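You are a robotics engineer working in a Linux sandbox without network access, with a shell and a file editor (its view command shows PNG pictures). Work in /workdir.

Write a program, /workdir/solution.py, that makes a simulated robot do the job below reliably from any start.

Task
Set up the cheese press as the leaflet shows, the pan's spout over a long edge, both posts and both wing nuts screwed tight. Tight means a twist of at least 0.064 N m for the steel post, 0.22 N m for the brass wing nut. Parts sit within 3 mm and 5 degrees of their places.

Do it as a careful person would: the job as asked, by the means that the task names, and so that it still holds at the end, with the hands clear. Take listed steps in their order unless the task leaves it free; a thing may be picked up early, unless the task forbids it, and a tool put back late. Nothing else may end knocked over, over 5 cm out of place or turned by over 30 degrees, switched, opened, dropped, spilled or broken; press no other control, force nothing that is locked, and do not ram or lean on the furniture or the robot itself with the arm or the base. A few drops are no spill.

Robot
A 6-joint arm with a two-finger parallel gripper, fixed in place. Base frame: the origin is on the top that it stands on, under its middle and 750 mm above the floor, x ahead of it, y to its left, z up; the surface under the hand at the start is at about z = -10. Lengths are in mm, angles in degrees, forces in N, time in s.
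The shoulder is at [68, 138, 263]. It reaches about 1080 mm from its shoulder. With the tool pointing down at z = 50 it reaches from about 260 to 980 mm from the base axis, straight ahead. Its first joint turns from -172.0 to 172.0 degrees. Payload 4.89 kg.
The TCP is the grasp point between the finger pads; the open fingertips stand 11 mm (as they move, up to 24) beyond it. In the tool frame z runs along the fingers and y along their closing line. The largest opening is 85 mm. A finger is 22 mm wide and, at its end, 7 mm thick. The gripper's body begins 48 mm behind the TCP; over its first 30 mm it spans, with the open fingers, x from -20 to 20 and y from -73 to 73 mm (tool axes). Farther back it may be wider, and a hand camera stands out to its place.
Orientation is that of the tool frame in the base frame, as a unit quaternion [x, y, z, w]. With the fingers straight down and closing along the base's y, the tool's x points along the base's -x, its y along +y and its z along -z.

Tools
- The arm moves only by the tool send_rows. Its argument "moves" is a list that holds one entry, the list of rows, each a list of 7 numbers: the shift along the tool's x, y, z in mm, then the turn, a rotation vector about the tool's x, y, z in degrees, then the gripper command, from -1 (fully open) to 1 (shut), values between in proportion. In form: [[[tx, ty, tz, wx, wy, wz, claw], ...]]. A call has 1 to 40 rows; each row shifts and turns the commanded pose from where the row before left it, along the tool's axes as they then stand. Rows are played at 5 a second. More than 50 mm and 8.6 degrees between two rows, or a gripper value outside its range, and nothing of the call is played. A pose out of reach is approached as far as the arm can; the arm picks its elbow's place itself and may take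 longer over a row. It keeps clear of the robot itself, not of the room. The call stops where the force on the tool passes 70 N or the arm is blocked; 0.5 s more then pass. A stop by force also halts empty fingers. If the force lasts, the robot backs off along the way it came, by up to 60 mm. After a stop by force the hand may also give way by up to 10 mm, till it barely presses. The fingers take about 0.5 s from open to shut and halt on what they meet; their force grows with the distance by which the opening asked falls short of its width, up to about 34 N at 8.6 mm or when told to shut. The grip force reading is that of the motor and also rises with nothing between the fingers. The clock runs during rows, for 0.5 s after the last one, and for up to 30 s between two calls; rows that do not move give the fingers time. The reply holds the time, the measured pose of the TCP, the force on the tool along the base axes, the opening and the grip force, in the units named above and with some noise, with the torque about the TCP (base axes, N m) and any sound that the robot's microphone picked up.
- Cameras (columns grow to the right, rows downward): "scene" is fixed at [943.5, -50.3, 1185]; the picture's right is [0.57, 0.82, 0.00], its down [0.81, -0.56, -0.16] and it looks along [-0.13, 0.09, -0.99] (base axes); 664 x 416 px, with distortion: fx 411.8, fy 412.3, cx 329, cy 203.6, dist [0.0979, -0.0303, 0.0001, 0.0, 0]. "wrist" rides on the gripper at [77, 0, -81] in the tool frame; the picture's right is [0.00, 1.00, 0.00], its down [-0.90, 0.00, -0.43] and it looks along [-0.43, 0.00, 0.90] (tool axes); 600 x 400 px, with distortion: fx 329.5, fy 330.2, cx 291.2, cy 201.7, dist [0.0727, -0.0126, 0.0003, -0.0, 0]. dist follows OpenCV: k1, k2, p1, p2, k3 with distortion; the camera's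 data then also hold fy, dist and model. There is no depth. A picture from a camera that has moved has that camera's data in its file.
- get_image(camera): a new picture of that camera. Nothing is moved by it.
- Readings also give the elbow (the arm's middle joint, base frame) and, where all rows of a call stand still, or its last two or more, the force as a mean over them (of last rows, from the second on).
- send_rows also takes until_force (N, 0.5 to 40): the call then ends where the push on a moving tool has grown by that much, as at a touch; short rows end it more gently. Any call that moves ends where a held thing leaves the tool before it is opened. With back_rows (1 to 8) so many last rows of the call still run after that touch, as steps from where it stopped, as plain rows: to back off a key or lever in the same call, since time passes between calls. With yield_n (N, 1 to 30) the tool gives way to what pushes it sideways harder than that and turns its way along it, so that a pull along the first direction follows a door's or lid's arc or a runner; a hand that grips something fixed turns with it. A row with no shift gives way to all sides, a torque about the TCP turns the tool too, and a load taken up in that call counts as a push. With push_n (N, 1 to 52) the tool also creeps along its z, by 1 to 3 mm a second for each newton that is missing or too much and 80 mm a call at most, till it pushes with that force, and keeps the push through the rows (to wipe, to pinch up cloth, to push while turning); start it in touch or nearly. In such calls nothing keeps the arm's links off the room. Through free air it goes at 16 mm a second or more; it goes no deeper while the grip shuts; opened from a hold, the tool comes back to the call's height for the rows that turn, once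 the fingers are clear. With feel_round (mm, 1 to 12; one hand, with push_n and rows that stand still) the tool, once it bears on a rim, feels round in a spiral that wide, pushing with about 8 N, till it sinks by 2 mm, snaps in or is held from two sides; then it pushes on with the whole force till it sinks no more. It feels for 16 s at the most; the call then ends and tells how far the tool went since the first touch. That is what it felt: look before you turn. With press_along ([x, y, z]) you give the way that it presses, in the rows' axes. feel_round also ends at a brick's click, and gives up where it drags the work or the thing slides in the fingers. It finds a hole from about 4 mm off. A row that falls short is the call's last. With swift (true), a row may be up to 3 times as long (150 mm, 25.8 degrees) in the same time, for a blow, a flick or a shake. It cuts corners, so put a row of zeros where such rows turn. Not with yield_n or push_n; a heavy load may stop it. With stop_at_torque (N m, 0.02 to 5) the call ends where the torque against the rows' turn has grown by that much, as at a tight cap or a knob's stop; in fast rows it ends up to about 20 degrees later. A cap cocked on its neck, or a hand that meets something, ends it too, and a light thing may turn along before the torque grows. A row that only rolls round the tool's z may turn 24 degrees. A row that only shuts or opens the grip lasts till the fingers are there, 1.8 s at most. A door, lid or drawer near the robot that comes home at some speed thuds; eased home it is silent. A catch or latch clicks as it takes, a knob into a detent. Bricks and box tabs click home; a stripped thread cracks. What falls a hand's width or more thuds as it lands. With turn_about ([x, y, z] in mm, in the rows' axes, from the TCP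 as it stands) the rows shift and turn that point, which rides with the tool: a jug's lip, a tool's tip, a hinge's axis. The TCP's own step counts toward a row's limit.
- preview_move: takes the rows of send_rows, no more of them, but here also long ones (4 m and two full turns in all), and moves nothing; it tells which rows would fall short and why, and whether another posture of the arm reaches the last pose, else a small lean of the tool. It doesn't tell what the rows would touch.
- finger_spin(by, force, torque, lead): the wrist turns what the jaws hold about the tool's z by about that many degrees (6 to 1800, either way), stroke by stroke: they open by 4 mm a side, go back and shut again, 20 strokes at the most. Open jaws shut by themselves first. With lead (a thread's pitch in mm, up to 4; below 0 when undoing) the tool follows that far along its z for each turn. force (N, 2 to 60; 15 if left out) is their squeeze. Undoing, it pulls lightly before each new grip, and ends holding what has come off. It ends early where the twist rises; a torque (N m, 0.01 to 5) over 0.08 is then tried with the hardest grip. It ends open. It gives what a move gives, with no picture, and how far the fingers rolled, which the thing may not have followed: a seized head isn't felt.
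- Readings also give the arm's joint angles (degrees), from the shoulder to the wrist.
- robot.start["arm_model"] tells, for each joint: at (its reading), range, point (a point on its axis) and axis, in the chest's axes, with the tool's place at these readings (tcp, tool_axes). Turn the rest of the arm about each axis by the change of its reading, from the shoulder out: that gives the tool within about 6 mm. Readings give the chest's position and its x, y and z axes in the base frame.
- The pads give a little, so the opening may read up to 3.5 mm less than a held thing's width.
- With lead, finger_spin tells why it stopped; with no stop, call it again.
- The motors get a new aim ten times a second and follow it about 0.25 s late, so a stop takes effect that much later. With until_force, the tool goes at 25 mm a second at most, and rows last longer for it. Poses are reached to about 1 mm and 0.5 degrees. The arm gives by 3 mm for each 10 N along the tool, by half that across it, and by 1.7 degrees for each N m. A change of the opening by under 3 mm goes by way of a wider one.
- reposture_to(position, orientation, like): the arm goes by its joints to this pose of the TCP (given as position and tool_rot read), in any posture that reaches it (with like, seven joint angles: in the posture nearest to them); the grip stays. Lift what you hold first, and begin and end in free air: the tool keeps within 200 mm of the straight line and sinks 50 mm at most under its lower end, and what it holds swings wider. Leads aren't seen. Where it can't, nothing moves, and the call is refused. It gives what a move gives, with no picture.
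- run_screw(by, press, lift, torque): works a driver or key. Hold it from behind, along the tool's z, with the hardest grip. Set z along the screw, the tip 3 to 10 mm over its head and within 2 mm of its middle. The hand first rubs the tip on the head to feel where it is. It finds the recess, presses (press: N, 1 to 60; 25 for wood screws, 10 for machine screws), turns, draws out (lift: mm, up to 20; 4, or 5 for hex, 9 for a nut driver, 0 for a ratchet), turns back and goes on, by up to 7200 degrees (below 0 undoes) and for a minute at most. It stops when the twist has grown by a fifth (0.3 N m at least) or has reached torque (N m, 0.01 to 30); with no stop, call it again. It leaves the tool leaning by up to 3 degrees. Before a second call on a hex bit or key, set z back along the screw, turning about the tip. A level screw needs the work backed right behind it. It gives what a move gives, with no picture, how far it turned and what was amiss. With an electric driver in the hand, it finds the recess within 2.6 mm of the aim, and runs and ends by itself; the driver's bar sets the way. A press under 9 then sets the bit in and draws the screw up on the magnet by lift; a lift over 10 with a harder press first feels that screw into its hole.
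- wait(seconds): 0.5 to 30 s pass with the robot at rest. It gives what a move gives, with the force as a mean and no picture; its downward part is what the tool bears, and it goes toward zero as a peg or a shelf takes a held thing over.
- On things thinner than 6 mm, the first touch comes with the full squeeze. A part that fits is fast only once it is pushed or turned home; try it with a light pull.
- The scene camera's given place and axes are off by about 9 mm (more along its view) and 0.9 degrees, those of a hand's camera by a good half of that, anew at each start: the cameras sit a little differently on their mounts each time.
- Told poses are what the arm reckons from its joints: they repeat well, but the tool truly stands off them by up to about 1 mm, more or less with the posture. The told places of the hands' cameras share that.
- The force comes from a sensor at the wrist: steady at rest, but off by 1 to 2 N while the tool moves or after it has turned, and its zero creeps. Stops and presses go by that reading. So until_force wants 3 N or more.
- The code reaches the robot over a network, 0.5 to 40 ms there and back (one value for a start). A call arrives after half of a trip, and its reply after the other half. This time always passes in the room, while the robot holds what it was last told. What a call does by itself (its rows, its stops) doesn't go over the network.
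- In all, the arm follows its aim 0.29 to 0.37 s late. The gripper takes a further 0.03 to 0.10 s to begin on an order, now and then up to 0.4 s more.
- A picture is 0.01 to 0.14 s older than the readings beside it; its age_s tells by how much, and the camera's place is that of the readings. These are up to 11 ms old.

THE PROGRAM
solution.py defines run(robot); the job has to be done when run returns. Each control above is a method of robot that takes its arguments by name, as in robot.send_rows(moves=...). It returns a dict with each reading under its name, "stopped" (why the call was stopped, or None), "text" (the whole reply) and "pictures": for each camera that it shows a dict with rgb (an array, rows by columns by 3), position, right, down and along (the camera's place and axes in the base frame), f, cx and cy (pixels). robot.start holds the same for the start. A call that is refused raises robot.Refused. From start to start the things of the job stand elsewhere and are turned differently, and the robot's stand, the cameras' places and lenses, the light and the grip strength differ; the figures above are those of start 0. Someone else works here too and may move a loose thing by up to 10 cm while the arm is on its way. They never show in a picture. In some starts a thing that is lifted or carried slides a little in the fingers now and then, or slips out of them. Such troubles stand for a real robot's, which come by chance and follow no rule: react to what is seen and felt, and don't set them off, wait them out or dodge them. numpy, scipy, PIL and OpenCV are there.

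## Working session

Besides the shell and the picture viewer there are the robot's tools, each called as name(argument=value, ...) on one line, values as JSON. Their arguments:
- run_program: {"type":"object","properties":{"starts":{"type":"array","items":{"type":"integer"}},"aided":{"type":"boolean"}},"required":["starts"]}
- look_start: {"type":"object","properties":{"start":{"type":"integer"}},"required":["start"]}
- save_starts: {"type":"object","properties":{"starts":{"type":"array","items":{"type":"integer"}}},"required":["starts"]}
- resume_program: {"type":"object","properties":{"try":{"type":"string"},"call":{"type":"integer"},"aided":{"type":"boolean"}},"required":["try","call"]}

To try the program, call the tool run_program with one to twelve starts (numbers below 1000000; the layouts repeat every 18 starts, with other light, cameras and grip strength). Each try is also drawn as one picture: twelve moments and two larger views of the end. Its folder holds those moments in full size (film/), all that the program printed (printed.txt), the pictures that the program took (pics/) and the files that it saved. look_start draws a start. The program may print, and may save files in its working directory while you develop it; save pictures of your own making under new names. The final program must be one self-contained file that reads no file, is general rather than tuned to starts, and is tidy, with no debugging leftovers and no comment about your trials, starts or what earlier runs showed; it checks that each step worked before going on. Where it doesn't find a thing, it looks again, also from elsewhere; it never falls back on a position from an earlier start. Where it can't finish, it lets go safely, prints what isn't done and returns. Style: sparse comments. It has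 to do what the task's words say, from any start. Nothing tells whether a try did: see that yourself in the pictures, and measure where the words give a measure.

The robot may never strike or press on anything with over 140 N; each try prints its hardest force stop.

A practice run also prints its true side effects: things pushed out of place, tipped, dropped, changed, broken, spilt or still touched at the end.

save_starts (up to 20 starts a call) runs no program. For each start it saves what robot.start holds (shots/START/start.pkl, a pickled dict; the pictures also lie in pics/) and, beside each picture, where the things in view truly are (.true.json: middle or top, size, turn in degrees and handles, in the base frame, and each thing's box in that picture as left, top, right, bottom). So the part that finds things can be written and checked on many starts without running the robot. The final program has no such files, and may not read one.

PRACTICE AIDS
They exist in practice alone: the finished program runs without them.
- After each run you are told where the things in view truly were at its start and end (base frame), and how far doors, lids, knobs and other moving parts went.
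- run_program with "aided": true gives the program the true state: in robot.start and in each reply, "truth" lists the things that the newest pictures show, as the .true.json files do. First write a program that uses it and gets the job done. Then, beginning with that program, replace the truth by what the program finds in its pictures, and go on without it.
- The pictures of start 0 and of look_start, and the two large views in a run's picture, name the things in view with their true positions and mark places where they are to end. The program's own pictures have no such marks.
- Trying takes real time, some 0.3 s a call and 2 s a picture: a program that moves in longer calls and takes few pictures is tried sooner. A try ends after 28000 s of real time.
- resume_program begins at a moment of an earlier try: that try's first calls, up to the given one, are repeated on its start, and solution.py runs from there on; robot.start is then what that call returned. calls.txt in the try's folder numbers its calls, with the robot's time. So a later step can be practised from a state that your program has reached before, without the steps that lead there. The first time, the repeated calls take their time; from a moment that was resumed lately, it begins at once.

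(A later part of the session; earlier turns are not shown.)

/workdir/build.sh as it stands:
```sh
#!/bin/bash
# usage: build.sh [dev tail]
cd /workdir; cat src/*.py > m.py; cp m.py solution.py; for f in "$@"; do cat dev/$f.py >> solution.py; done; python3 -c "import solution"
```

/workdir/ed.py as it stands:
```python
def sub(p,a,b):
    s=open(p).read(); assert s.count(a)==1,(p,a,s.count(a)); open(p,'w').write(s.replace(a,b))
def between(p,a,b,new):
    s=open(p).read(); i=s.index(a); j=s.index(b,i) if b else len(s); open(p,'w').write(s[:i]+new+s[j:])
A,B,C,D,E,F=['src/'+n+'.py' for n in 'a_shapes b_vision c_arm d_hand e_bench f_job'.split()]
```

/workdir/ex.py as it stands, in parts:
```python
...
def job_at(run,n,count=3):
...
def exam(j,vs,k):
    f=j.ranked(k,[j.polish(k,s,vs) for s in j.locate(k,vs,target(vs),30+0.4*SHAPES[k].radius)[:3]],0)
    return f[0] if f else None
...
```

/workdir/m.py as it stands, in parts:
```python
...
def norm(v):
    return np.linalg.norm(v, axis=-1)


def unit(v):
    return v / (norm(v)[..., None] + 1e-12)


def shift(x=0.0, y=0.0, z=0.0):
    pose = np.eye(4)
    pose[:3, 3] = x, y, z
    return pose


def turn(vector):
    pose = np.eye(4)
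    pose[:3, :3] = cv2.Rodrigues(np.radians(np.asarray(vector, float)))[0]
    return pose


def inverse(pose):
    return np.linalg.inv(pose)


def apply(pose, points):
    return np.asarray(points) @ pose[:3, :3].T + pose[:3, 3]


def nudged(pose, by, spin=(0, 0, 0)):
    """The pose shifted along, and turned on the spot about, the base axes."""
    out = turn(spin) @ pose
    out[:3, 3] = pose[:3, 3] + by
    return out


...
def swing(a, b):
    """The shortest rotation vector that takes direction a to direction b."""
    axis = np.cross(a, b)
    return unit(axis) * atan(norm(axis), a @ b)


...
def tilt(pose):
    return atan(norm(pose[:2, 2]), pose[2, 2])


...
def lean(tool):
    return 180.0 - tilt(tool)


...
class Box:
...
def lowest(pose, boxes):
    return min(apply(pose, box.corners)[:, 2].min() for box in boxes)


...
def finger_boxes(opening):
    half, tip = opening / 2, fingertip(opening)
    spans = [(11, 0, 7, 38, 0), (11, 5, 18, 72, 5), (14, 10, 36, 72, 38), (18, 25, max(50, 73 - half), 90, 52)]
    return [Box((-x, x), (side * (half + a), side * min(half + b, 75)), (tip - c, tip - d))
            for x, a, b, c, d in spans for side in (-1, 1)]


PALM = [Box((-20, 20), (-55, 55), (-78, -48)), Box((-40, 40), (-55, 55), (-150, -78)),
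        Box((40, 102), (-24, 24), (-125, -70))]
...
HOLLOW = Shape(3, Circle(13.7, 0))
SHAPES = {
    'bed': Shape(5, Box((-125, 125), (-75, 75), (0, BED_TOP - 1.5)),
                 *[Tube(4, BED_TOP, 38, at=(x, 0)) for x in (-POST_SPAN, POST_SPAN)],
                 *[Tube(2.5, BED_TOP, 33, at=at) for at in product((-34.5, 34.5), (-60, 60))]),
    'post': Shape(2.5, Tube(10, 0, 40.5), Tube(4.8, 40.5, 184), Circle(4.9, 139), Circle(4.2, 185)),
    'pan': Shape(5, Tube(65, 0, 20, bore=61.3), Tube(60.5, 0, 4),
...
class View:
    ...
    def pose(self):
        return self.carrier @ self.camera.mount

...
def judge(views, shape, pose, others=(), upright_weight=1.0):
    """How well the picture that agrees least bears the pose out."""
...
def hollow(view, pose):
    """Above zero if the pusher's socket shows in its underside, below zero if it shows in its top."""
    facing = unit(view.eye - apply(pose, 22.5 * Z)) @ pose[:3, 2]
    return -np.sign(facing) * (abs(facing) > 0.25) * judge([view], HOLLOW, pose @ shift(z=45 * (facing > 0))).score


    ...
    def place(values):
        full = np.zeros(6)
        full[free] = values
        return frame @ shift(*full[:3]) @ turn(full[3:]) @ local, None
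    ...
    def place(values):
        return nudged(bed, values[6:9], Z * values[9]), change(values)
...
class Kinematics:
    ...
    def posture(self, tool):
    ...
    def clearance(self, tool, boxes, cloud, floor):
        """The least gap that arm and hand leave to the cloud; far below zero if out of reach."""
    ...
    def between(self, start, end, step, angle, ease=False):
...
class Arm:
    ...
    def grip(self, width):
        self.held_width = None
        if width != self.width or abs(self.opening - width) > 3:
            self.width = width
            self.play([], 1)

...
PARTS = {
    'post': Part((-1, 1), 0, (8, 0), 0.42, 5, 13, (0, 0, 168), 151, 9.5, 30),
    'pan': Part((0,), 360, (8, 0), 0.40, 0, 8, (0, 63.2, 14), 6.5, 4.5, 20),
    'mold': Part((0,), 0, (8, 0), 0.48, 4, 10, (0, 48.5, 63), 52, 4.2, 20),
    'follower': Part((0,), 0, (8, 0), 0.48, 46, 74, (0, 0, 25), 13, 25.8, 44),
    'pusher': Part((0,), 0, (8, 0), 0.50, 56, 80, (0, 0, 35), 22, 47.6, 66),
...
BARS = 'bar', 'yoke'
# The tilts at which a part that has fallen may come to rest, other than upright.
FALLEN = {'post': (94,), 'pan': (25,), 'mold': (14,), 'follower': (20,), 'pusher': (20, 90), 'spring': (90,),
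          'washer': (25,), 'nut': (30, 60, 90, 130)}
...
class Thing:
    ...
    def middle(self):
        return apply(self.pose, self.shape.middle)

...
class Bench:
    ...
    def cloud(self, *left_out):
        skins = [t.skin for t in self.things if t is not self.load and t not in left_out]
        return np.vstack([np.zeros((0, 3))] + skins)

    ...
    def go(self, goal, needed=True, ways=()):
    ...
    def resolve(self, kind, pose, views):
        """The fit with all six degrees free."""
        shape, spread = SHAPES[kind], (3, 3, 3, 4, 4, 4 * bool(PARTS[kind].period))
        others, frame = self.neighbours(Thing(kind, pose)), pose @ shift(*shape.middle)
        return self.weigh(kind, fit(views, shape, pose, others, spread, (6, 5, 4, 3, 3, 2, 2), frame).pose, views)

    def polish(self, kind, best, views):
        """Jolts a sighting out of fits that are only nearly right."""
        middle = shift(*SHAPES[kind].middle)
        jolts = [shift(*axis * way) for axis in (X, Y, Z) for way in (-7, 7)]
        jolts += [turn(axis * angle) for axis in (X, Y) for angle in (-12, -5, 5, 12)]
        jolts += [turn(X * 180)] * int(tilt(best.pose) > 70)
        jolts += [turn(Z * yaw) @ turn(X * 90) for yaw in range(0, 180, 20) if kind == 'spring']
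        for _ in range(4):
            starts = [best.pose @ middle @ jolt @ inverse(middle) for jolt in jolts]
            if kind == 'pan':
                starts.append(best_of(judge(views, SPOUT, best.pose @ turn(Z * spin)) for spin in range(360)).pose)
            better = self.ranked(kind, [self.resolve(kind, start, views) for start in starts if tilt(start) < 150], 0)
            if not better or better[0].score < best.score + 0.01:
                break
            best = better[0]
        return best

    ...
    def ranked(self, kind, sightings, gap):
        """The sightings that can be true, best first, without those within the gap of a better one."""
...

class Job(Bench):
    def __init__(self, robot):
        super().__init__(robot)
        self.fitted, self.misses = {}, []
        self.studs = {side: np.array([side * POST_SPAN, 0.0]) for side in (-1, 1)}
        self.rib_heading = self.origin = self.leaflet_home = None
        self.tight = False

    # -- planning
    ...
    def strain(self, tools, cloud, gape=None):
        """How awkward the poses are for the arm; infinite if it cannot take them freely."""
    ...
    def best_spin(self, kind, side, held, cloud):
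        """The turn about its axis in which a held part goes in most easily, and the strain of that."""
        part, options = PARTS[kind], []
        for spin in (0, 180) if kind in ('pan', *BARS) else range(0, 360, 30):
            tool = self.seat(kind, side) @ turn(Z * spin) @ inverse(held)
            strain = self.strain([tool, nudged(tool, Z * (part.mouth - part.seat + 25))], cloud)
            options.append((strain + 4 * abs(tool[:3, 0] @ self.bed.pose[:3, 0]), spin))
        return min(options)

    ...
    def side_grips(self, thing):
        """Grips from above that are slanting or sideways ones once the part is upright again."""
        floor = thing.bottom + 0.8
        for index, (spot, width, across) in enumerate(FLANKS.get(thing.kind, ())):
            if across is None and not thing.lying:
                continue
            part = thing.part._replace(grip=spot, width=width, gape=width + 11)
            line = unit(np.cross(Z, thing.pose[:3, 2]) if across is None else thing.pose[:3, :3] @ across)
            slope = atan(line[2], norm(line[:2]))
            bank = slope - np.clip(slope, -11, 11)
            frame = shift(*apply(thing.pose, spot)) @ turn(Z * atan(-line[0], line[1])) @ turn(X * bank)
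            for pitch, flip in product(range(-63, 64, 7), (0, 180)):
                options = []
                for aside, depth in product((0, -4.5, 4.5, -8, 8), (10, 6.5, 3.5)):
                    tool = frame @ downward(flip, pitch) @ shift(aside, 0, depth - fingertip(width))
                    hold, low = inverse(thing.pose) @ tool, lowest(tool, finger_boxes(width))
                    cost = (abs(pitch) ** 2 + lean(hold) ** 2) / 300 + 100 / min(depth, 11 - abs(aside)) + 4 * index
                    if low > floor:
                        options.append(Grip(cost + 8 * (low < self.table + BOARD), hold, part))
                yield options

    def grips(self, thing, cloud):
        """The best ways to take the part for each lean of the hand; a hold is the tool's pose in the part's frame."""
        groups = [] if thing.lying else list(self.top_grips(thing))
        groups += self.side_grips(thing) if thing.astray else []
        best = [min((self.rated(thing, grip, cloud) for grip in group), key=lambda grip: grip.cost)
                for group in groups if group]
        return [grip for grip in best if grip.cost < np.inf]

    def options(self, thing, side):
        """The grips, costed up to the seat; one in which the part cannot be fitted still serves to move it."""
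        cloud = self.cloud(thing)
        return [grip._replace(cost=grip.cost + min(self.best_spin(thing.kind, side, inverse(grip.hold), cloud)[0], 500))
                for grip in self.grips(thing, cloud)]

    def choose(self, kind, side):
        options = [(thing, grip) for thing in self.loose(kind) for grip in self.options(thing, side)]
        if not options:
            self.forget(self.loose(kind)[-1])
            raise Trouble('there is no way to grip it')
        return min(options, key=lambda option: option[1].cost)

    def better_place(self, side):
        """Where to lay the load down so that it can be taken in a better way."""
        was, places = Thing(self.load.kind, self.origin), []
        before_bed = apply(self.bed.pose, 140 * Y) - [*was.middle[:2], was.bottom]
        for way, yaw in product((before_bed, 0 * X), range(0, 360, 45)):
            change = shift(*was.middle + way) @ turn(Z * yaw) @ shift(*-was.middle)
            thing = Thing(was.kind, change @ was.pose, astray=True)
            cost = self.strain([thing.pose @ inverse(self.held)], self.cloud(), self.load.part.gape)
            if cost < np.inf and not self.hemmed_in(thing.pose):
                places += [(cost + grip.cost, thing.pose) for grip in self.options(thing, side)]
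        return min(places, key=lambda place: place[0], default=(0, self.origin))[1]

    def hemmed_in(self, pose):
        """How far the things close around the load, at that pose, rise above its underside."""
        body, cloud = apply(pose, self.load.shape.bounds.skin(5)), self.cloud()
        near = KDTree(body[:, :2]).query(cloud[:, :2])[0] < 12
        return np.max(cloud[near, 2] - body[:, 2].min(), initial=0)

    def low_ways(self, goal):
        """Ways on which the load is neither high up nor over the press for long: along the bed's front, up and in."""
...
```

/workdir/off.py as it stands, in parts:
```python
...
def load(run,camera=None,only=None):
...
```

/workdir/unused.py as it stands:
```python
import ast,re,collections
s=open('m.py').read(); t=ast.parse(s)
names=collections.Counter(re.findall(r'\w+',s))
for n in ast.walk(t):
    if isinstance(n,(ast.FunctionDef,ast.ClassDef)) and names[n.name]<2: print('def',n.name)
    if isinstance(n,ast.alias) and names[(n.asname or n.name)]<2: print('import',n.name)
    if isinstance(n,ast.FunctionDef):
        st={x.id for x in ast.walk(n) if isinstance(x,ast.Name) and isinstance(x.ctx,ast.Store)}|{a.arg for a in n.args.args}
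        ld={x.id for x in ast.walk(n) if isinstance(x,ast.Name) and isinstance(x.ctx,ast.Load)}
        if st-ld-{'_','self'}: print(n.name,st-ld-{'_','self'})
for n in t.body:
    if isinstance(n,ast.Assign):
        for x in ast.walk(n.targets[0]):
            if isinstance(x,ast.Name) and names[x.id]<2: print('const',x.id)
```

View /workdir/v/a.png

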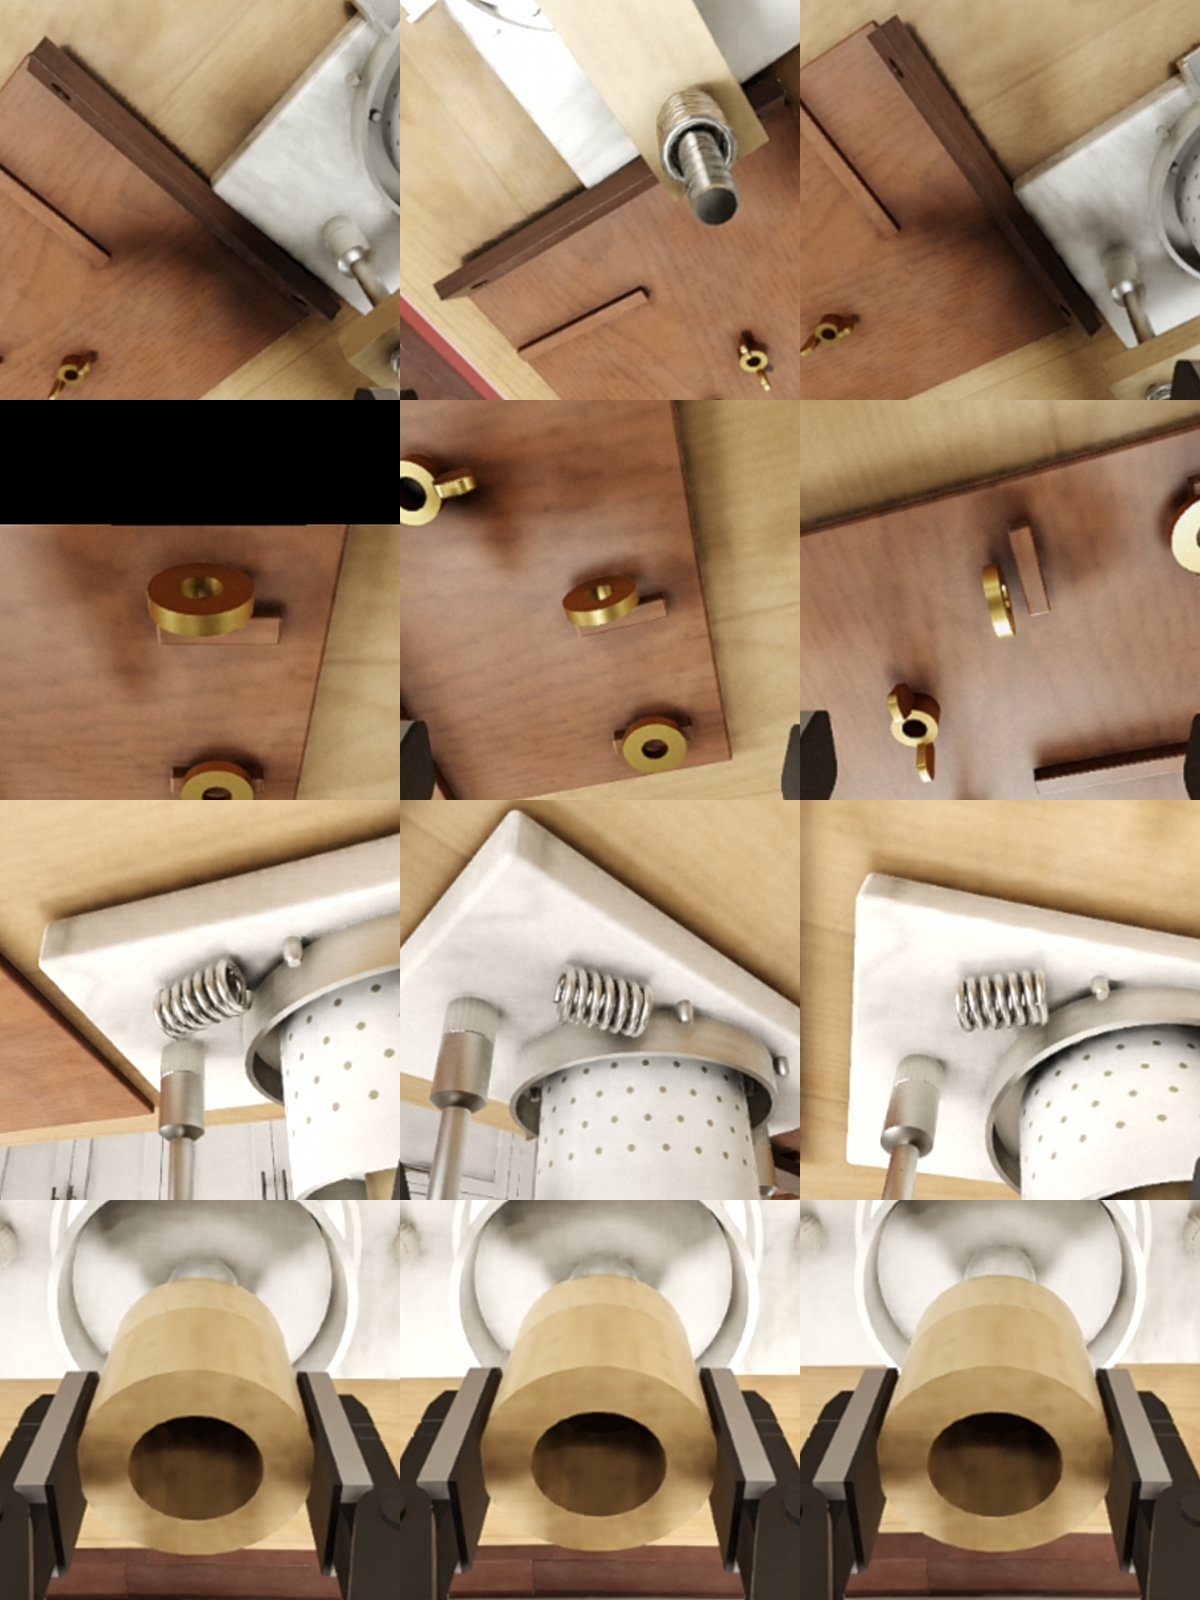

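```bash
cd /workdir && python3 - <<'E'
from ed import *
between(E,"FALLEN = {","GAZE =",'''FALLEN = {'post': (94,), 'pan': (25,), 'mold': (14,), 'follower': (20,), 'pusher': (20, 90), 'bar': (60, 90),
          'spring': (90,), 'yoke': (60, 90), 'washer': (25, 90), 'nut': (30, 60, 90, 130)}
# Other grips, for a part that has fallen: the spot, the width and, unless it is round there, the closing line.
FLANKS = {'post': [((0, 0, 62), 9.5, None), ((0, 0, 82), 9.5, None)],
          'pusher': [((0, 0, 30), 47.6, None), ((0, 0, 22), 47.6, X), ((0, 0, 22), 47.6, Y)],
          'bar': [((x, 0, 8), 16, Z) for x in (0, -45, 45)],
          'spring': [((0, 0, 17), 20.2, None), ((0, 0, 16), 31.5, Z)],
          'yoke': [((x, 0, 6), 12, Z) for x in (0, -45, 45)],
          'washer': [((0, 0, 2.5), 5, Z)],
          'nut': [((0, 0, 7), 18.7, Y), ((0, 0, 17.5), 45, X), ((17, 0, 15), 4, Y), ((-17, 0, 15), 4, Y)]}
''')
sub(E,"""        jolts += [turn(X * 180)] * int(tilt(best.pose) > 70)
""","""        jolts += [turn(X * 180)] * int(tilt(best.pose) > 70 or kind == 'pusher')
""")
sub(E,"""            better = self.ranked(kind, [self.resolve(kind, start, views) for start in starts if tilt(start) < 150], 0)
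""","""            better = self.ranked(kind, [self.resolve(kind, start, views) for start in starts
                                        if tilt(start) < 150 or kind == 'pusher'], 0)
""")
sub(F,"""            if across is None and not thing.lying:
                continue
""","")
sub(F,"groups += self.side_grips(thing) if thing.astray else []","groups += self.side_grips(thing) if thing.lying or thing.astray and thing.kind == 'nut' else []")
sub(F,"""        part, options = PARTS[kind], []
        for spin in""","""        part, options = PARTS[kind], []
        if abs(held[1, 2]) > 0.7:
            return np.inf, 0
        for spin in""")
between(F,"    def better_place(self, side):","    def hemmed_in(",'''    def better_place(self, side):
        """Where to lay the load down so that it can be taken in a better way."""
        was, places, tips = Thing(self.load.kind, self.origin), [], [0 * X]
        line = (was.pose @ inverse(self.held))[:3, 1]
        # What is upside down is laid on its side; a flat part on its edge is leaned until it sinks flat.
        if tilt(was.pose) > 150:
            tips = [line * 90, line * -90]
        elif was.lying and was.kind in ('washer', *BARS):
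            tips = [swing(line, up) - 52 * unit(swing(line, up)) for up in (Z, -Z)]
        spots = apply(self.bed.pose, 140 * Y), [*was.middle[:2], was.bottom]
        for spot, tip, yaw in product(spots, tips, range(0, 360, 45)):
            thing = Thing(was.kind, turn(Z * yaw) @ turn(tip) @ was.pose, astray=True)
            thing.pose = nudged(thing.pose, np.subtract(spot, [*thing.middle[:2], thing.bottom]))
            cost = self.strain([thing.pose @ inverse(self.held)], self.cloud(), self.load.part.gape)
            if cost < np.inf and not self.hemmed_in(thing.pose):
                places.append((cost + min((grip.cost for grip in self.options(thing, side)), default=900), thing.pose))
        return min(places, key=lambda place: place[0], default=(0, self.origin))[1]

''')
E
./build.sh; awk 'length>120' m.py
cat > rg.py <<'E'
# rg.py kinds runs..: redo every examine of these kinds
from ex import *
from multiprocessing import Pool
def cases(kinds,runs):
    for run in runs:
        ns=[]
        for l in open(f'runs/{run}/log.txt'):
            if ' PIC ' in l: ns=ns+[int(l.split()[0])] if 'examine' in l else []
            m=re.match(r'  ## locate (\w+) views 3',l)
            if m:
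                if m[1] in kinds: yield run,ns[-1],m[1]
                ns=[]
def one(c):
    run,n,k=c; j,vs=job_at(run,n); t=time.time(); s=exam(j,vs,k)
    T=[t for v in vs for t in v.o.get('truth',[]) if NAMES.get(t['name'])==k]
    if not s: return f'{c} none'
    e=min([(norm(apply(s.pose,SHAPES[k].middle)-t['centre']),t['tilt']) for t in T],default=(999,0))
    return '%s %d %s sc %.2f t%d e%.0f T%d %s %.0fs'%(run,n,k,s.score,tilt(s.pose),*e,'FALSE' if s.score>.42 and e[0]>6 else 'ok' if s.score>.42 else '',time.time()-t)
if __name__=='__main__':
    cs=list(cases(sys.argv[1].split(','),[os.path.basename(r) for r in sys.argv[2:]])); print(len(cs),flush=True)
    with Pool(2) as p:
        for r in p.imap(one,cs): print(r,flush=True)
E
export OMP_NUM_THREADS=1 OPENBLAS_NUM_THREADS=1; timeout 560 python3 rg.py yoke,bar runs/024_start72 > /tmp/rg1.txt; cat /tmp/rg1.txt
```

```text
52
024_start72 564 yoke sc 0.36 t17 e163 T61  21s
024_start72 573 yoke sc 0.25 t21 e227 T61  24s
024_start72 582 yoke sc 0.65 t61 e0 T61 ok 31s
024_start72 597 yoke sc 0.27 t3 e191 T61  22s
024_start72 606 yoke sc 0.56 t61 e0 T61 ok 19s
024_start72 615 yoke sc 0.32 t15 e184 T61  32s
024_start72 630 yoke sc 0.28 t9 e206 T61  16s
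024_start72 639 yoke sc 0.25 t84 e154 T61  19s
024_start72 654 yoke sc 0.23 t4 e193 T61  25s
024_start72 663 yoke sc 0.22 t17 e199 T61  19s
024_start72 672 yoke sc 0.75 t62 e0 T61 ok 18s
024_start72 687 yoke sc 0.21 t3 e251 T61  13s
024_start72 696 yoke sc 0.40 t90 e189 T61  24s
024_start72 705 yoke sc 0.18 t95 e172 T61  17s
024_start72 720 yoke sc 0.34 t2 e317 T61  23s
024_start72 729 yoke sc 0.27 t86 e174 T61  22s
024_start72 738 yoke sc 0.22 t0 e328 T61  20s
024_start72 825 yoke sc 0.62 t61 e0 T61 ok 25s
024_start72 834 yoke sc 0.67 t118 e0 T61 ok 32s
024_start72 843 yoke sc 0.27 t80 e170 T61  16s
024_start72 858 yoke sc 0.27 t5 e476 T61  8s
024_start72 867 yoke sc 0.26 t4 e553 T61  7s
024_start72 876 yoke sc 0.22 t10 e493 T61  17s
024_start72 891 yoke sc 0.29 t1 e164 T61  14s
024_start72 900 yoke sc 0.27 t88 e231 T61  21s
024_start72 909 yoke sc 0.29 t23 e169 T61  21s
024_start72 924 yoke sc 0.30 t0 e559 T61  17s
024_start72 933 yoke sc 0.25 t1 e483 T61  9s
024_start72 942 yoke sc 0.21 t2 e800 T61  18s
024_start72 957 yoke sc 0.23 t4 e140 T61  22s
024_start72 966 yoke sc 0.22 t2 e165 T61  11s
024_start72 975 yoke sc 0.26 t11 e206 T61  18s
024_start72 990 yoke sc 0.32 t4 e441 T61  15s
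024_start72 999 yoke sc 0.25 t68 e506 T61  12s
024_start72 1008 yoke sc 0.34 t1 e442 T61  16s
024_start72 1023 yoke sc 0.29 t62 e389 T61  13s
024_start72 1032 yoke sc 0.23 t90 e263 T61  15s
024_start72 1041 yoke sc 0.30 t3 e224 T61  16s
024_start72 1056 yoke sc 0.26 t2 e107 T61  11s
024_start72 1065 yoke sc 0.63 t61 e0 T61 ok 19s
024_start72 1074 yoke sc 0.22 t8 e288 T61  7s
024_start72 1089 yoke sc 0.26 t8 e344 T61  12s
024_start72 1098 yoke sc 0.35 t4 e547 T61  11s
024_start72 1107 yoke sc 0.22 t87 e509 T61  12s
024_start72 1122 yoke sc 0.26 t2 e938 T61  13s
024_start72 1131 yoke sc 0.23 t4 e810 T61  14s
024_start72 1140 yoke sc 0.24 t4 e941 T61  7s
024_start72 1155 yoke sc 0.20 t39 e612 T61  12s
024_start72 1164 yoke sc 0.21 t6 e638 T61  11s
024_start72 1173 yoke sc 0.23 t0 e628 T61  10s
024_start72 1188 yoke sc 0.32 t8 e468 T61  10s
024_start72 1198 yoke sc 0.28 t76 e601 T61  12s
```

```bash
cd /workdir && export OMP_NUM_THREADS=1 OPENBLAS_NUM_THREADS=1; timeout 570 python3 rg.py washer,pusher runs/024_start* > /tmp/rg2.txt; head -1 /tmp/rg2.txt; wc -l /tmp/rg2.txt; awk '$5>0.36' /tmp/rg2.txt | cut -c10-
```

```text
94
95 /tmp/rg2.txt
72 364 pusher sc 0.73 t179 e2 T0 ok 4s
75 512 washer sc 0.83 t0 e2 T0 ok 4s
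76 585 washer sc 0.38 t23 e11 T0  4s
76 603 washer sc 0.64 t89 e1 T90 ok 3s
76 636 washer sc 0.47 t89 e0 T90 ok 2s
76 699 washer sc 0.37 t4 e7 T0  17s
76 833 washer sc 0.59 t89 e0 T90 ok 5s
76 948 washer sc 0.56 t90 e1 T90 ok 6s
76 1068 washer sc 0.51 t89 e1 T90 ok 3s
76 1182 washer sc 0.59 t89 e0 T90 ok 5s
79 352 pusher sc 0.79 t179 e2 T0 ok 6s
80 341 pusher sc 0.75 t179 e2 T0 ok 5s
81 370 pusher sc 0.81 t179 e2 T0 ok 6s
81 584 washer sc 0.76 t0 e0 T0 ok 5s
82 409 pusher sc 0.82 t179 e1 T0 ok 7s
82 440 pusher sc 0.79 t179 e1 T0 ok 7s
82 706 washer sc 0.74 t0 e0 T0 ok 5s
82 767 washer sc 0.80 t0 e1 T180 ok 6s
84 588 washer sc 0.77 t1 e1 T0 ok 4s
84 716 washer sc 0.79 t0 e0 T180 ok 5s
85 321 pusher sc 0.96 t179 e1 T180 ok 5s
85 391 pusher sc 0.94 t179 e0 T180 ok 6s
85 751 pusher sc 1.03 t179 e0 T180 ok 6s
85 821 pusher sc 0.96 t179 e0 T180 ok 6s
85 891 pusher sc 0.95 t179 e999 T0 FALSE 7s
85 961 pusher sc 0.98 t179 e1 T180 ok 7s
85 1031 pusher sc 0.95 t179 e1 T180 ok 7s
85 1101 pusher sc 0.96 t179 e0 T180 ok 6s
88 374 pusher sc 0.79 t179 e1 T0 ok 7s
88 2731 washer sc 0.78 t0 e1 T0 ok 4s
88 2801 washer sc 0.76 t1 e1 T0 ok 5s
```

```bash
cd /workdir && python3 - <<'E'
from ed import *
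between(B,"def hollow(view, pose):","CUES =",'''def hollow(view, pose):
    """Below zero if the pusher's socket shows in its top or fails to show in its underside."""
    facing = unit(view.eye - apply(pose, 22.5 * Z)) @ pose[:3, 2]
    socket = judge([view], HOLLOW, pose @ shift(z=45 * (facing > 0))).score
    return (abs(facing) > 0.25) * (-socket if facing > 0 else socket - 0.6)


''')
E
./build.sh; export OMP_NUM_THREADS=1 OPENBLAS_NUM_THREADS=1; timeout 570 python3 rg.py pusher runs/024_start* runs/021_start* runs/020_start* runs/019_start* runs/018_start* runs/017_start* > /tmp/rg2.txt 2>&1; head -1 /tmp/rg2.txt; wc -l /tmp/rg2.txt; awk '$5>0.3' /tmp/rg2.txt; tail -2 /tmp/rg2.txt
```

```text
93
94 /tmp/rg2.txt
024_start72 364 pusher sc 0.71 t0 e2 T0 ok 4s
024_start79 352 pusher sc 0.77 t0 e2 T0 ok 6s
024_start80 341 pusher sc 0.75 t0 e2 T0 ok 6s
024_start81 370 pusher sc 0.79 t0 e2 T0 ok 4s
024_start82 409 pusher sc 0.78 t0 e1 T0 ok 7s
024_start82 440 pusher sc 0.76 t0 e1 T0 ok 4s
024_start85 321 pusher sc 0.78 t179 e1 T180 ok 6s
024_start85 391 pusher sc 0.76 t179 e0 T180 ok 5s
024_start85 751 pusher sc 0.85 t179 e0 T180 ok 5s
024_start85 821 pusher sc 0.78 t179 e0 T180 ok 4s
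024_start85 891 pusher sc 0.77 t179 e999 T0 FALSE 4s
024_start85 961 pusher sc 0.80 t179 e1 T180 ok 5s
024_start85 1031 pusher sc 0.77 t179 e1 T180 ok 5s
024_start85 1101 pusher sc 0.78 t179 e0 T180 ok 4s
024_start88 374 pusher sc 0.78 t0 e1 T0 ok 5s
021_start122 274 pusher sc 0.70 t1 e999 T0 FALSE 6s
021_start123 245 pusher sc 0.82 t0 e999 T0 FALSE 5s
020_start114 234 pusher sc 0.82 t0 e999 T0 FALSE 5s
019_start1 465 pusher sc 0.81 t90 e1 T90 ok 5s
019_start12 531 pusher sc 0.72 t90 e1 T90 ok 9s
019_start12 819 pusher sc 0.77 t89 e1 T90 ok 5s
019_start12 842 pusher sc 0.70 t0 e2 T0 ok 7s
019_start2 374 pusher sc 0.77 t89 e1 T90 ok 5s
019_start6 394 pusher sc 0.76 t89 e1 T90 ok 5s
019_start6 416 pusher sc 0.89 t179 e1 T180 ok 6s
019_start6 657 pusher sc 0.89 t179 e1 T180 ok 5s
019_start6 896 pusher sc 0.92 t179 e1 T180 ok 5s
019_start6 1135 pusher sc 0.85 t179 e1 T180 ok 6s
019_start6 1374 pusher sc 0.91 t179 e1 T180 ok 5s
019_start6 1613 pusher sc 0.89 t179 e1 T180 ok 6s
019_start7 481 pusher sc 0.66 t90 e1 T90 ok 5s
018_start1 453 pusher sc 0.81 t90 e1 T90 ok 6s
018_start1 655 pusher sc 0.82 t89 e0 T90 ok 5s
018_start12 329 pusher sc 0.78 t90 e1 T90 ok 8s
018_start12 516 pusher sc 0.71 t90 e1 T90 ok 7s
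018_start2 1082 pusher sc 0.79 t89 e1 T90 ok 5s
018_start2 1270 pusher sc 0.74 t89 e1 T90 ok 7s
018_start2 1458 pusher sc 0.73 t89 e0 T90 ok 6s
018_start2 1646 pusher sc 0.79 t89 e1 T90 ok 7s
018_start2 1834 pusher sc 0.75 t89 e1 T90 ok 7s
018_start2 2022 pusher sc 0.79 t89 e1 T90 ok 7s
018_start2 2210 pusher sc 0.79 t89 e1 T90 ok 5s
018_start6 844 pusher sc 0.52 t0 e3 T0 ok 8s
018_start6 870 pusher sc 0.78 t89 e2 T90 ok 6s
017_start27 324 pusher sc 0.82 t0 e1 T0 ok 5s
017_start41 389 pusher sc 0.67 t90 e0 T90 ok 9s
017_start7 377 pusher sc 0.60 t87 e1 T87 ok 6s
017_start41 389 pusher sc 0.67 t90 e0 T90 ok 9s
017_start7 377 pusher sc 0.60 t87 e1 T87 ok 6s
```

```bash
cd /workdir && cat > pl.py <<'E'
from ex import *
def at(j,tool,o): j.arm.reply=dict(position=tool[:3,3],tool_rot=Rotation.from_matrix(tool[:3,:3]).as_quat(),opening=o)
for a in sys.argv[1:]:
    run,n,k,side=a.split(':'); side=int(side); j,vs=job_at(run,int(n)); s=exam(j,vs,k); j.rib_heading=0
    j.things=[t for t in j.things if t.fitted or t.kind!=k]
    th=Thing(k,s.pose,astray=True); j.things.append(th); print(a,round(s.score,2),round(tilt(s.pose)))
    for rep in range(2):
        t=time.time()
        try: th,g=j.choose(k,side)
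        except Trouble as e: print('  ',e); break
        tool=th.pose@g.hold; print('   grip cost %.0f w %s spot %s lean %.0f in %.0f %.0fs'%(g.cost,g.part.width,g.part.grip,lean(tool),lean(g.hold),time.time()-t))
        j.load,j.held,th.part,j.origin=th,inverse(g.hold),g.part,th.pose
        at(j,nudged(tool,Z*max(30,j.hemmed_in(th.pose)+20)),g.part.width)
        c=j.best_spin(k,side,j.held,j.cloud())
        if c[0]<np.inf: print('   fits',c); break
        t=time.time(); P=j.better_place(side); j.arm.follow=lambda w,*a,**kw: None
        print('   place',apply(inverse(j.bed.pose)@P,th.shape.middle),'tilt %.0f lean %.0f %.0fs'%(tilt(P),lean(P@g.hold),time.time()-t),'fingers low %.1f'%(lowest(P@g.hold,finger_boxes(g.part.width))-j.table),j.go(nudged(P@g.hold,Z*30)))
        j.things.remove(th); j.load=None
        if k in ('washer',*BARS): break
        j.things.append(Thing(k,P,astray=True))
E
export OMP_NUM_THREADS=1 OPENBLAS_NUM_THREADS=1; timeout 560 python3 pl.py 024_start72:582:yoke:0 024_start72:834:yoke:0 024_start76:603:washer:-1 > /tmp/p1 2>&1 & timeout 560 python3 pl.py 024_start80:597:spring:1 024_start80:720:spring:1 024_start85:321:pusher:0 019_start6:416:pusher:0 > /tmp/p2 2>&1; wait; cat /tmp/p1 /tmp/p2
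```

```text
024_start72:582:yoke:0 0.65 61
   grip cost 542 w 12 spot (-45, 0, 6) lean 27 in 80 2s
Traceback (most recent call last):
  File "/workdir/pl.py", line 17, in <module>
    print('   place',apply(inverse(j.bed.pose)@P,th.shape.middle),'tilt %.0f lean %.0f %.0fs'%(tilt(P),lean(P@g.hold),time.time()-t),'fingers low %.1f'%(lowest(P@g.hold,finger_boxes(g.part.width))-j.table),j.go(nudged(P@g.hold,Z*30)))
                                                                                                                                                                                                              ~~~~^^^^^^^^^^^^^^^^^^^^^^^
  File "/workdir/m.py", line 1014, in go
    raise Trouble('there is no free way for the arm')
m.Trouble: there is no free way for the arm
024_start80:597:spring:1 0.55 93
   grip cost 579 w 31.5 spot (0, 0, 16) lean 21 in 93 1s
   place [  0.   140.    10.68] tilt 93 lean 21 15s fingers low 1.8 True
   grip cost 41 w 20.2 spot (0, 0, 17) lean 49 in 44 3s
   fits (np.float64(0.7669926537168492), 0)
024_start80:720:spring:1 0.56 89
   grip cost 570 w 31.5 spot (0, 0, 16) lean 49 in 89 1s
   place [-68.6   50.37  33.42] tilt 89 lean 49 0s fingers low 24.3 True
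   grip cost 570 w 31.5 spot (0, 0, 16) lean 49 in 89 1s
   place [-68.6   50.37  33.42] tilt 89 lean 49 0s fingers low 24.3 True
024_start85:321:pusher:0 0.78 180
   grip cost 584 w 47.6 spot (0, 0, 22) lean 49 in 131 6s
   place [-121.48  152.73   23.88] tilt 90 lean 41 17s fingers low 9.1 True
   grip cost 29 w 47.6 spot (0, 0, 30) lean 21 in 69 5s
   fits (np.float64(0.8492654719111042), 30)
019_start6:416:pusher:0 0.89 180
   grip cost 575 w 47.6 spot (0, 0, 30) lean 63 in 117 5s
   place [-340.68   46.91   32.72] tilt 90 lean 27 24s fingers low 19.9 True
   grip cost 25 w 47.6 spot (0, 0, 30) lean 42 in 48 3s
   fits (np.float64(0.7482135443098076), 300)
```

```bash
cd /workdir && python3 - <<'E'
from ed import *
between(F,"    def better_place(self, side):","        spots = apply(self.bed.pose, 140",'''    def rightings(self):
        """The turns that bring the load nearer to upright, to be made before it is laid down."""
        _, line, ahead = (self.origin @ inverse(self.held))[:3, :3].T
        if tilt(self.origin) > 150:
            return [line * 90, line * -90]
        if not by_its_ends(self.held):
            return [0 * X]
        if self.load.kind == 'spring':
            return [swing(ahead, -Z)]
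        # Leaned this far, a flat part sinks onto its face when it is let go.
        return [swing(line, up) - 52 * unit(swing(line, up)) for up in (Z, -Z)]

    def better_place(self, side):
        """Where to lay the load down so that it can be taken in a better way."""
        was, places = Thing(self.load.kind, self.origin), []
''')
sub(F,"product(spots, tips, range(0, 360, 45))","product(spots, self.rightings(), range(0, 360, 45))")
sub(F,"        if abs(held[1, 2]) > 0.7:\n","        if by_its_ends(held):\n")
sub(F,"class Job(Bench):",'''def by_its_ends(held):
    """Whether the fingers close along the held part's axis, where they would be in the way of fitting it."""
    return abs(held[1, 2]) > 0.7


class Job(Bench):''')
E
./build.sh; cat > /tmp/d.py <<'E'
import sys; sys.path.insert(0,'/workdir')
from ex import *
def at(j,tool,o): j.arm.reply=dict(position=tool[:3,3],tool_rot=Rotation.from_matrix(tool[:3,:3]).as_quat(),opening=o)
k='yoke';side=0
j,vs=job_at('024_start72',582); s=exam(j,vs,k); j.rib_heading=0
th=Thing(k,s.pose,astray=True); j.things.append(th)
th,g=j.choose(k,side); tool=th.pose@g.hold
j.load,j.held,th.part,j.origin=th,inverse(g.hold),g.part,th.pose
print(apply(inverse(j.bed.pose)@th.pose,[[-115,0,6],[115,0,6]]),j.hemmed_in(th.pose))
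P=j.better_place(side); print(apply(inverse(j.bed.pose)@P,[[-115,0,6],[115,0,6]]),tilt(P),lean(P@g.hold))
b=th.shape.bounds; boxes=PALM+finger_boxes(12)+[Box(*zip(b.low-[3,3,14],b.high+3),j.held)]
for z in (0,20,30,47,80,120): print(z,j.kinematics.clearance(nudged(tool,Z*z),boxes,j.cloud(),j.table+8),j.kinematics.clearance(nudged(tool,Z*z),boxes[:-1],j.cloud(),j.table+8),j.kinematics.clearance(nudged(P@g.hold,Z*z),boxes,j.cloud(),j.table+8))
print(j.kinematics.posture(tool)[:3],j.kinematics.posture(P@g.hold)[:3])
E
export OMP_NUM_THREADS=1; python3 /tmp/d.py & python3 pl.py 024_start76:603:washer:-1 024_start80:720:spring:1 > /tmp/p2 2>&1; wait; cat /tmp/p2
```

```text
[[ 127.3  -189.36   22.17]
 [ 140.45   40.24   18.86]] 139.17540896957303
[[ 127.3  -189.36   22.17]
 [ 140.45   40.24   18.86]] 61.24735608567641 27.236507324480783
0 -11.800040616912575 27.367044856243577 -11.800040616912575
20 -4.06348724860873 30.0 -4.06348724860873
30 1.5760881833712723 30.0 1.5760881833712723
47 9.822785967785023 30.0 9.822785967785023
80 12.486103021317016 30.0 12.486103021317016
120 -1.4601942611794598 30.0 -1.4601942611794598
(np.float64(-7.246514352476256), np.float64(47.46220401589466), np.float64(-15.361543540056028)) (np.float64(-7.246514352476256), np.float64(47.46220401589466), np.float64(-15.361543540056028))
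024_start76:603:washer:-1 0.64 90
   grip cost 538 w 5 spot (0, 0, 2.5) lean 0 in 90 1s
   place [435.53 -57.35  19.85] tilt 52 lean 38 4s fingers low 3.3 True
024_start80:720:spring:1 0.56 89
   grip cost 570 w 31.5 spot (0, 0, 16) lean 49 in 89 0s
   place [  0.   140.     9.87] tilt 89 lean 0 13s fingers low 3.4 True
   grip cost 40 w 20.2 spot (0, 0, 17) lean 28 in 61 2s
   fits (np.float64(0.7332781073043432), 120)
```

```bash
cd /workdir && cat >> /tmp/d.py <<'E'
was=Thing(k,j.origin)
for tip in j.rightings():
  for yaw in range(0,360,45):
    thing = Thing(was.kind, turn(Z * yaw) @ turn(tip) @ was.pose, astray=True)
    thing.pose = nudged(thing.pose, np.subtract(apply(j.bed.pose,140*Y), [*thing.middle[:2], thing.bottom]))
    T=thing.pose@g.hold
    print(tip,yaw,round(tilt(thing.pose)),round(lean(T)),round(j.kinematics.clearance(T,PALM,j.cloud(),j.table+8)),round(lowest(T,PALM)-j.table),round(j.hemmed_in(thing.pose)))
E
OMP_NUM_THREADS=1 python3 /tmp/d.py | tail -16
```

```text
[20.23  0.71  0.  ] 0 41 43 -18 26 142
[20.23  0.71  0.  ] 45 41 43 -35 26 33
[20.23  0.71  0.  ] 90 41 43 -30 26 0
[20.23  0.71  0.  ] 135 41 43 18 26 24
[20.23  0.71  0.  ] 180 41 43 -35 26 142
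[20.23  0.71  0.  ] 225 41 43 -29 26 33
[20.23  0.71  0.  ] 270 41 43 -37 26 0
[20.23  0.71  0.  ] 315 41 43 18 26 24
[-55.72  -1.97   0.  ] 0 117 43 -25 28 142
[-55.72  -1.97   0.  ] 45 117 43 20 28 24
[-55.72  -1.97   0.  ] 90 117 43 -31 28 0
[-55.72  -1.97   0.  ] 135 117 43 -40 28 24
[-55.72  -1.97   0.  ] 180 117 43 -35 28 142
[-55.72  -1.97   0.  ] 225 117 43 20 28 24
[-55.72  -1.97   0.  ] 270 117 43 -17 28 0
[-55.72  -1.97   0.  ] 315 117 43 -35 28 24
```

```bash
cd /workdir && python3 - <<'E'
from ed import *
sub(F,"spots = apply(self.bed.pose, 140 * Y), [*was.middle[:2], was.bottom]","spots = *apply(self.bed.pose, [140 * Y, 200 * Y]), [*was.middle[:2], was.bottom]")
E
./build.sh; awk 'length>120' m.py; export OMP_NUM_THREADS=1; python3 pl.py 024_start72:582:yoke:0 024_start72:834:yoke:0 > /tmp/p2 2>&1 &  python3 t9.py 0 1 6 10 11 12; wait; cat /tmp/p2; cat dev/postdrop.py; cat dev/full.py | head; ls dev
```

```text
0 pos:0/37 pos:0/33 pan:3/39 mol:9/38 fol:1/37 pus:0/38 bar:-/34 spr:0/43 spr:2/43 yok:-/40 was:6/49 was:6/44 nut:0/46 nut:0/39 0.1
1 pos:0/37 pos:0/33 pan:14/42 mol:17/39 fol:0/36 pus:0/38 bar:-/24 spr:0/41 spr:0/39 yok:-/23 was:6/47 was:-/27 nut:0/47 nut:0/41 0.2
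6 pos:0/36 pos:0/32 pan:1/40 mol:1/37 fol:1/37 pus:0/38 bar:-/35 spr:0/43 spr:0/40 yok:-/40 was:6/48 was:6/42 nut:0/47 nut:0/40 0.1
10 pos:0/35 pos:0/31 pan:6/40 mol:1/35 fol:1/35 pus:0/36 bar:-/23 spr:0/43 spr:0/36 yok:-/35 was:6/46 was:6/41 nut:1/48 nut:0/40 0.2
11 pos:0/37 pos:0/32 pan:6/40 mol:6/33 fol:0/34 pus:0/36 bar:-/24 spr:0/47 spr:0/33 yok:-/23 was:12/53 was:14/46 nut:0/46 nut:0/41 0.3
12 pos:0/37 pos:0/33 pan:14/43 mol:9/37 fol:0/36 pus:0/39 bar:-/25 spr:0/43 spr:3/40 yok:-/24 was:14/49 was:-/27 nut:0/46 nut:0/41 0.1
024_start72:582:yoke:0 0.65 61
   grip cost 542 w 12 spot (-45, 0, 6) lean 27 in 80 1s
   place [ -0.   200.    17.77] tilt 117 lean 43 4s fingers low 0.7 True
024_start72:834:yoke:0 0.67 118
   grip cost 559 w 12 spot (45, 0, 6) lean 27 in 100 2s
   place [ -0.   200.    17.45] tilt 63 lean 43 4s fingers low 0.3 True


_pick, _install = Job.pick, Job.install
def _dropping_pick(job, kind, side):
    arm = job.arm
    if not hasattr(job, 'rng'):
        job.rng, job.orig, job.done = np.random.default_rng(int(os.getcwd().split('start')[-1].split('_')[0])), arm.play, set()
    rng = job.rng
    left = [int(rng.uniform(8, 42)) if (kind, side) not in job.done and rng.random() < CHANCE.get(kind, 0) else 9999]
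    job.done.add((kind, side))
    def play(poses, hold=0, **o):
        if job.load and arm.held_width and len(poses) >= left[0] and not o:
            n, left[0] = max(left[0], 1), 9999
            claws = [1.0] * n + [float(1 - 2 * (arm.opening + 3) / 85)] * 3
            ps = (poses + [poses[-1]] * 3)[:n + 3]
            rows = [[*map(float, (inverse(a) @ b)[:3, 3]), *map(float, rotation_between(a, b)), c] for a, b, c in zip([arm.tool, *ps], ps, claws)]
            for first in range(0, len(rows), 40):
                arm.call('send_rows', moves=[rows[first:first + 40]])
            arm.held_width = None
            raise Trouble(f'DROP at {(inverse(job.bed.pose) @ ps[n - 1] @ job.held)[:3, 3].round()}')
        if job.load:
            left[0] -= len(poses)
            if left[0] < 0:
                left[0] = 9999
        return job.orig(poses, hold, **o)
    arm.play = play
    _pick(job, kind, side)


def _stopping_install(job, kind, side):
    if kind == LAST:
        raise Lost('enough')
    _install(job, kind, side)


Job.pick, Job.install = _dropping_pick, _stopping_install
CHANCE, LAST = {'post': 1}, 'pan'


def run(robot):
    import traceback
    robot = Logged(robot)
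    job = Job(robot)
    robot.job = job
    job.dev_state = lambda: dict(things=[(t.kind, t.pose.copy(), t.fitted) for t in job.things], mount=job.arm.camera.mount.copy(), table=job.table,
                                 held=job.held, load=job.load.kind if job.load else None)
    g = globals()
alldrop.py
body.py
dropper.py
dropper0.py
full.py
gather.py
log.py
postdrop.py
tipper.py
```

```bash
cd /workdir && ./build.sh && python3 unused.py; awk 'length>120' m.py; cmp m.py solution.py && wc -l solution.py && rm -rf src_025 && cp -r src src_025 && tail -12 solution.py
```

```text
limbs {'eye', 'step'}
limbs {'eye', 'step'}
skin {'step'}
limbs {'eye', 'step'}
crossed {'ray'}
1903 solution.py
        return parts + ['tightening the nuts'] * (not self.tight)


def run(robot):
    job = Job(robot)
    try:
        job.assemble()
    except (Trouble, Lost, robot.Refused) as trouble:
        print(f'Stopped: {trouble}')
        with suppress(Trouble, robot.Refused):
            job.let_go()
    print('Not done: ' + ', '.join(job.undone()) if job.undone() else 'The press is set up and tight.')
```

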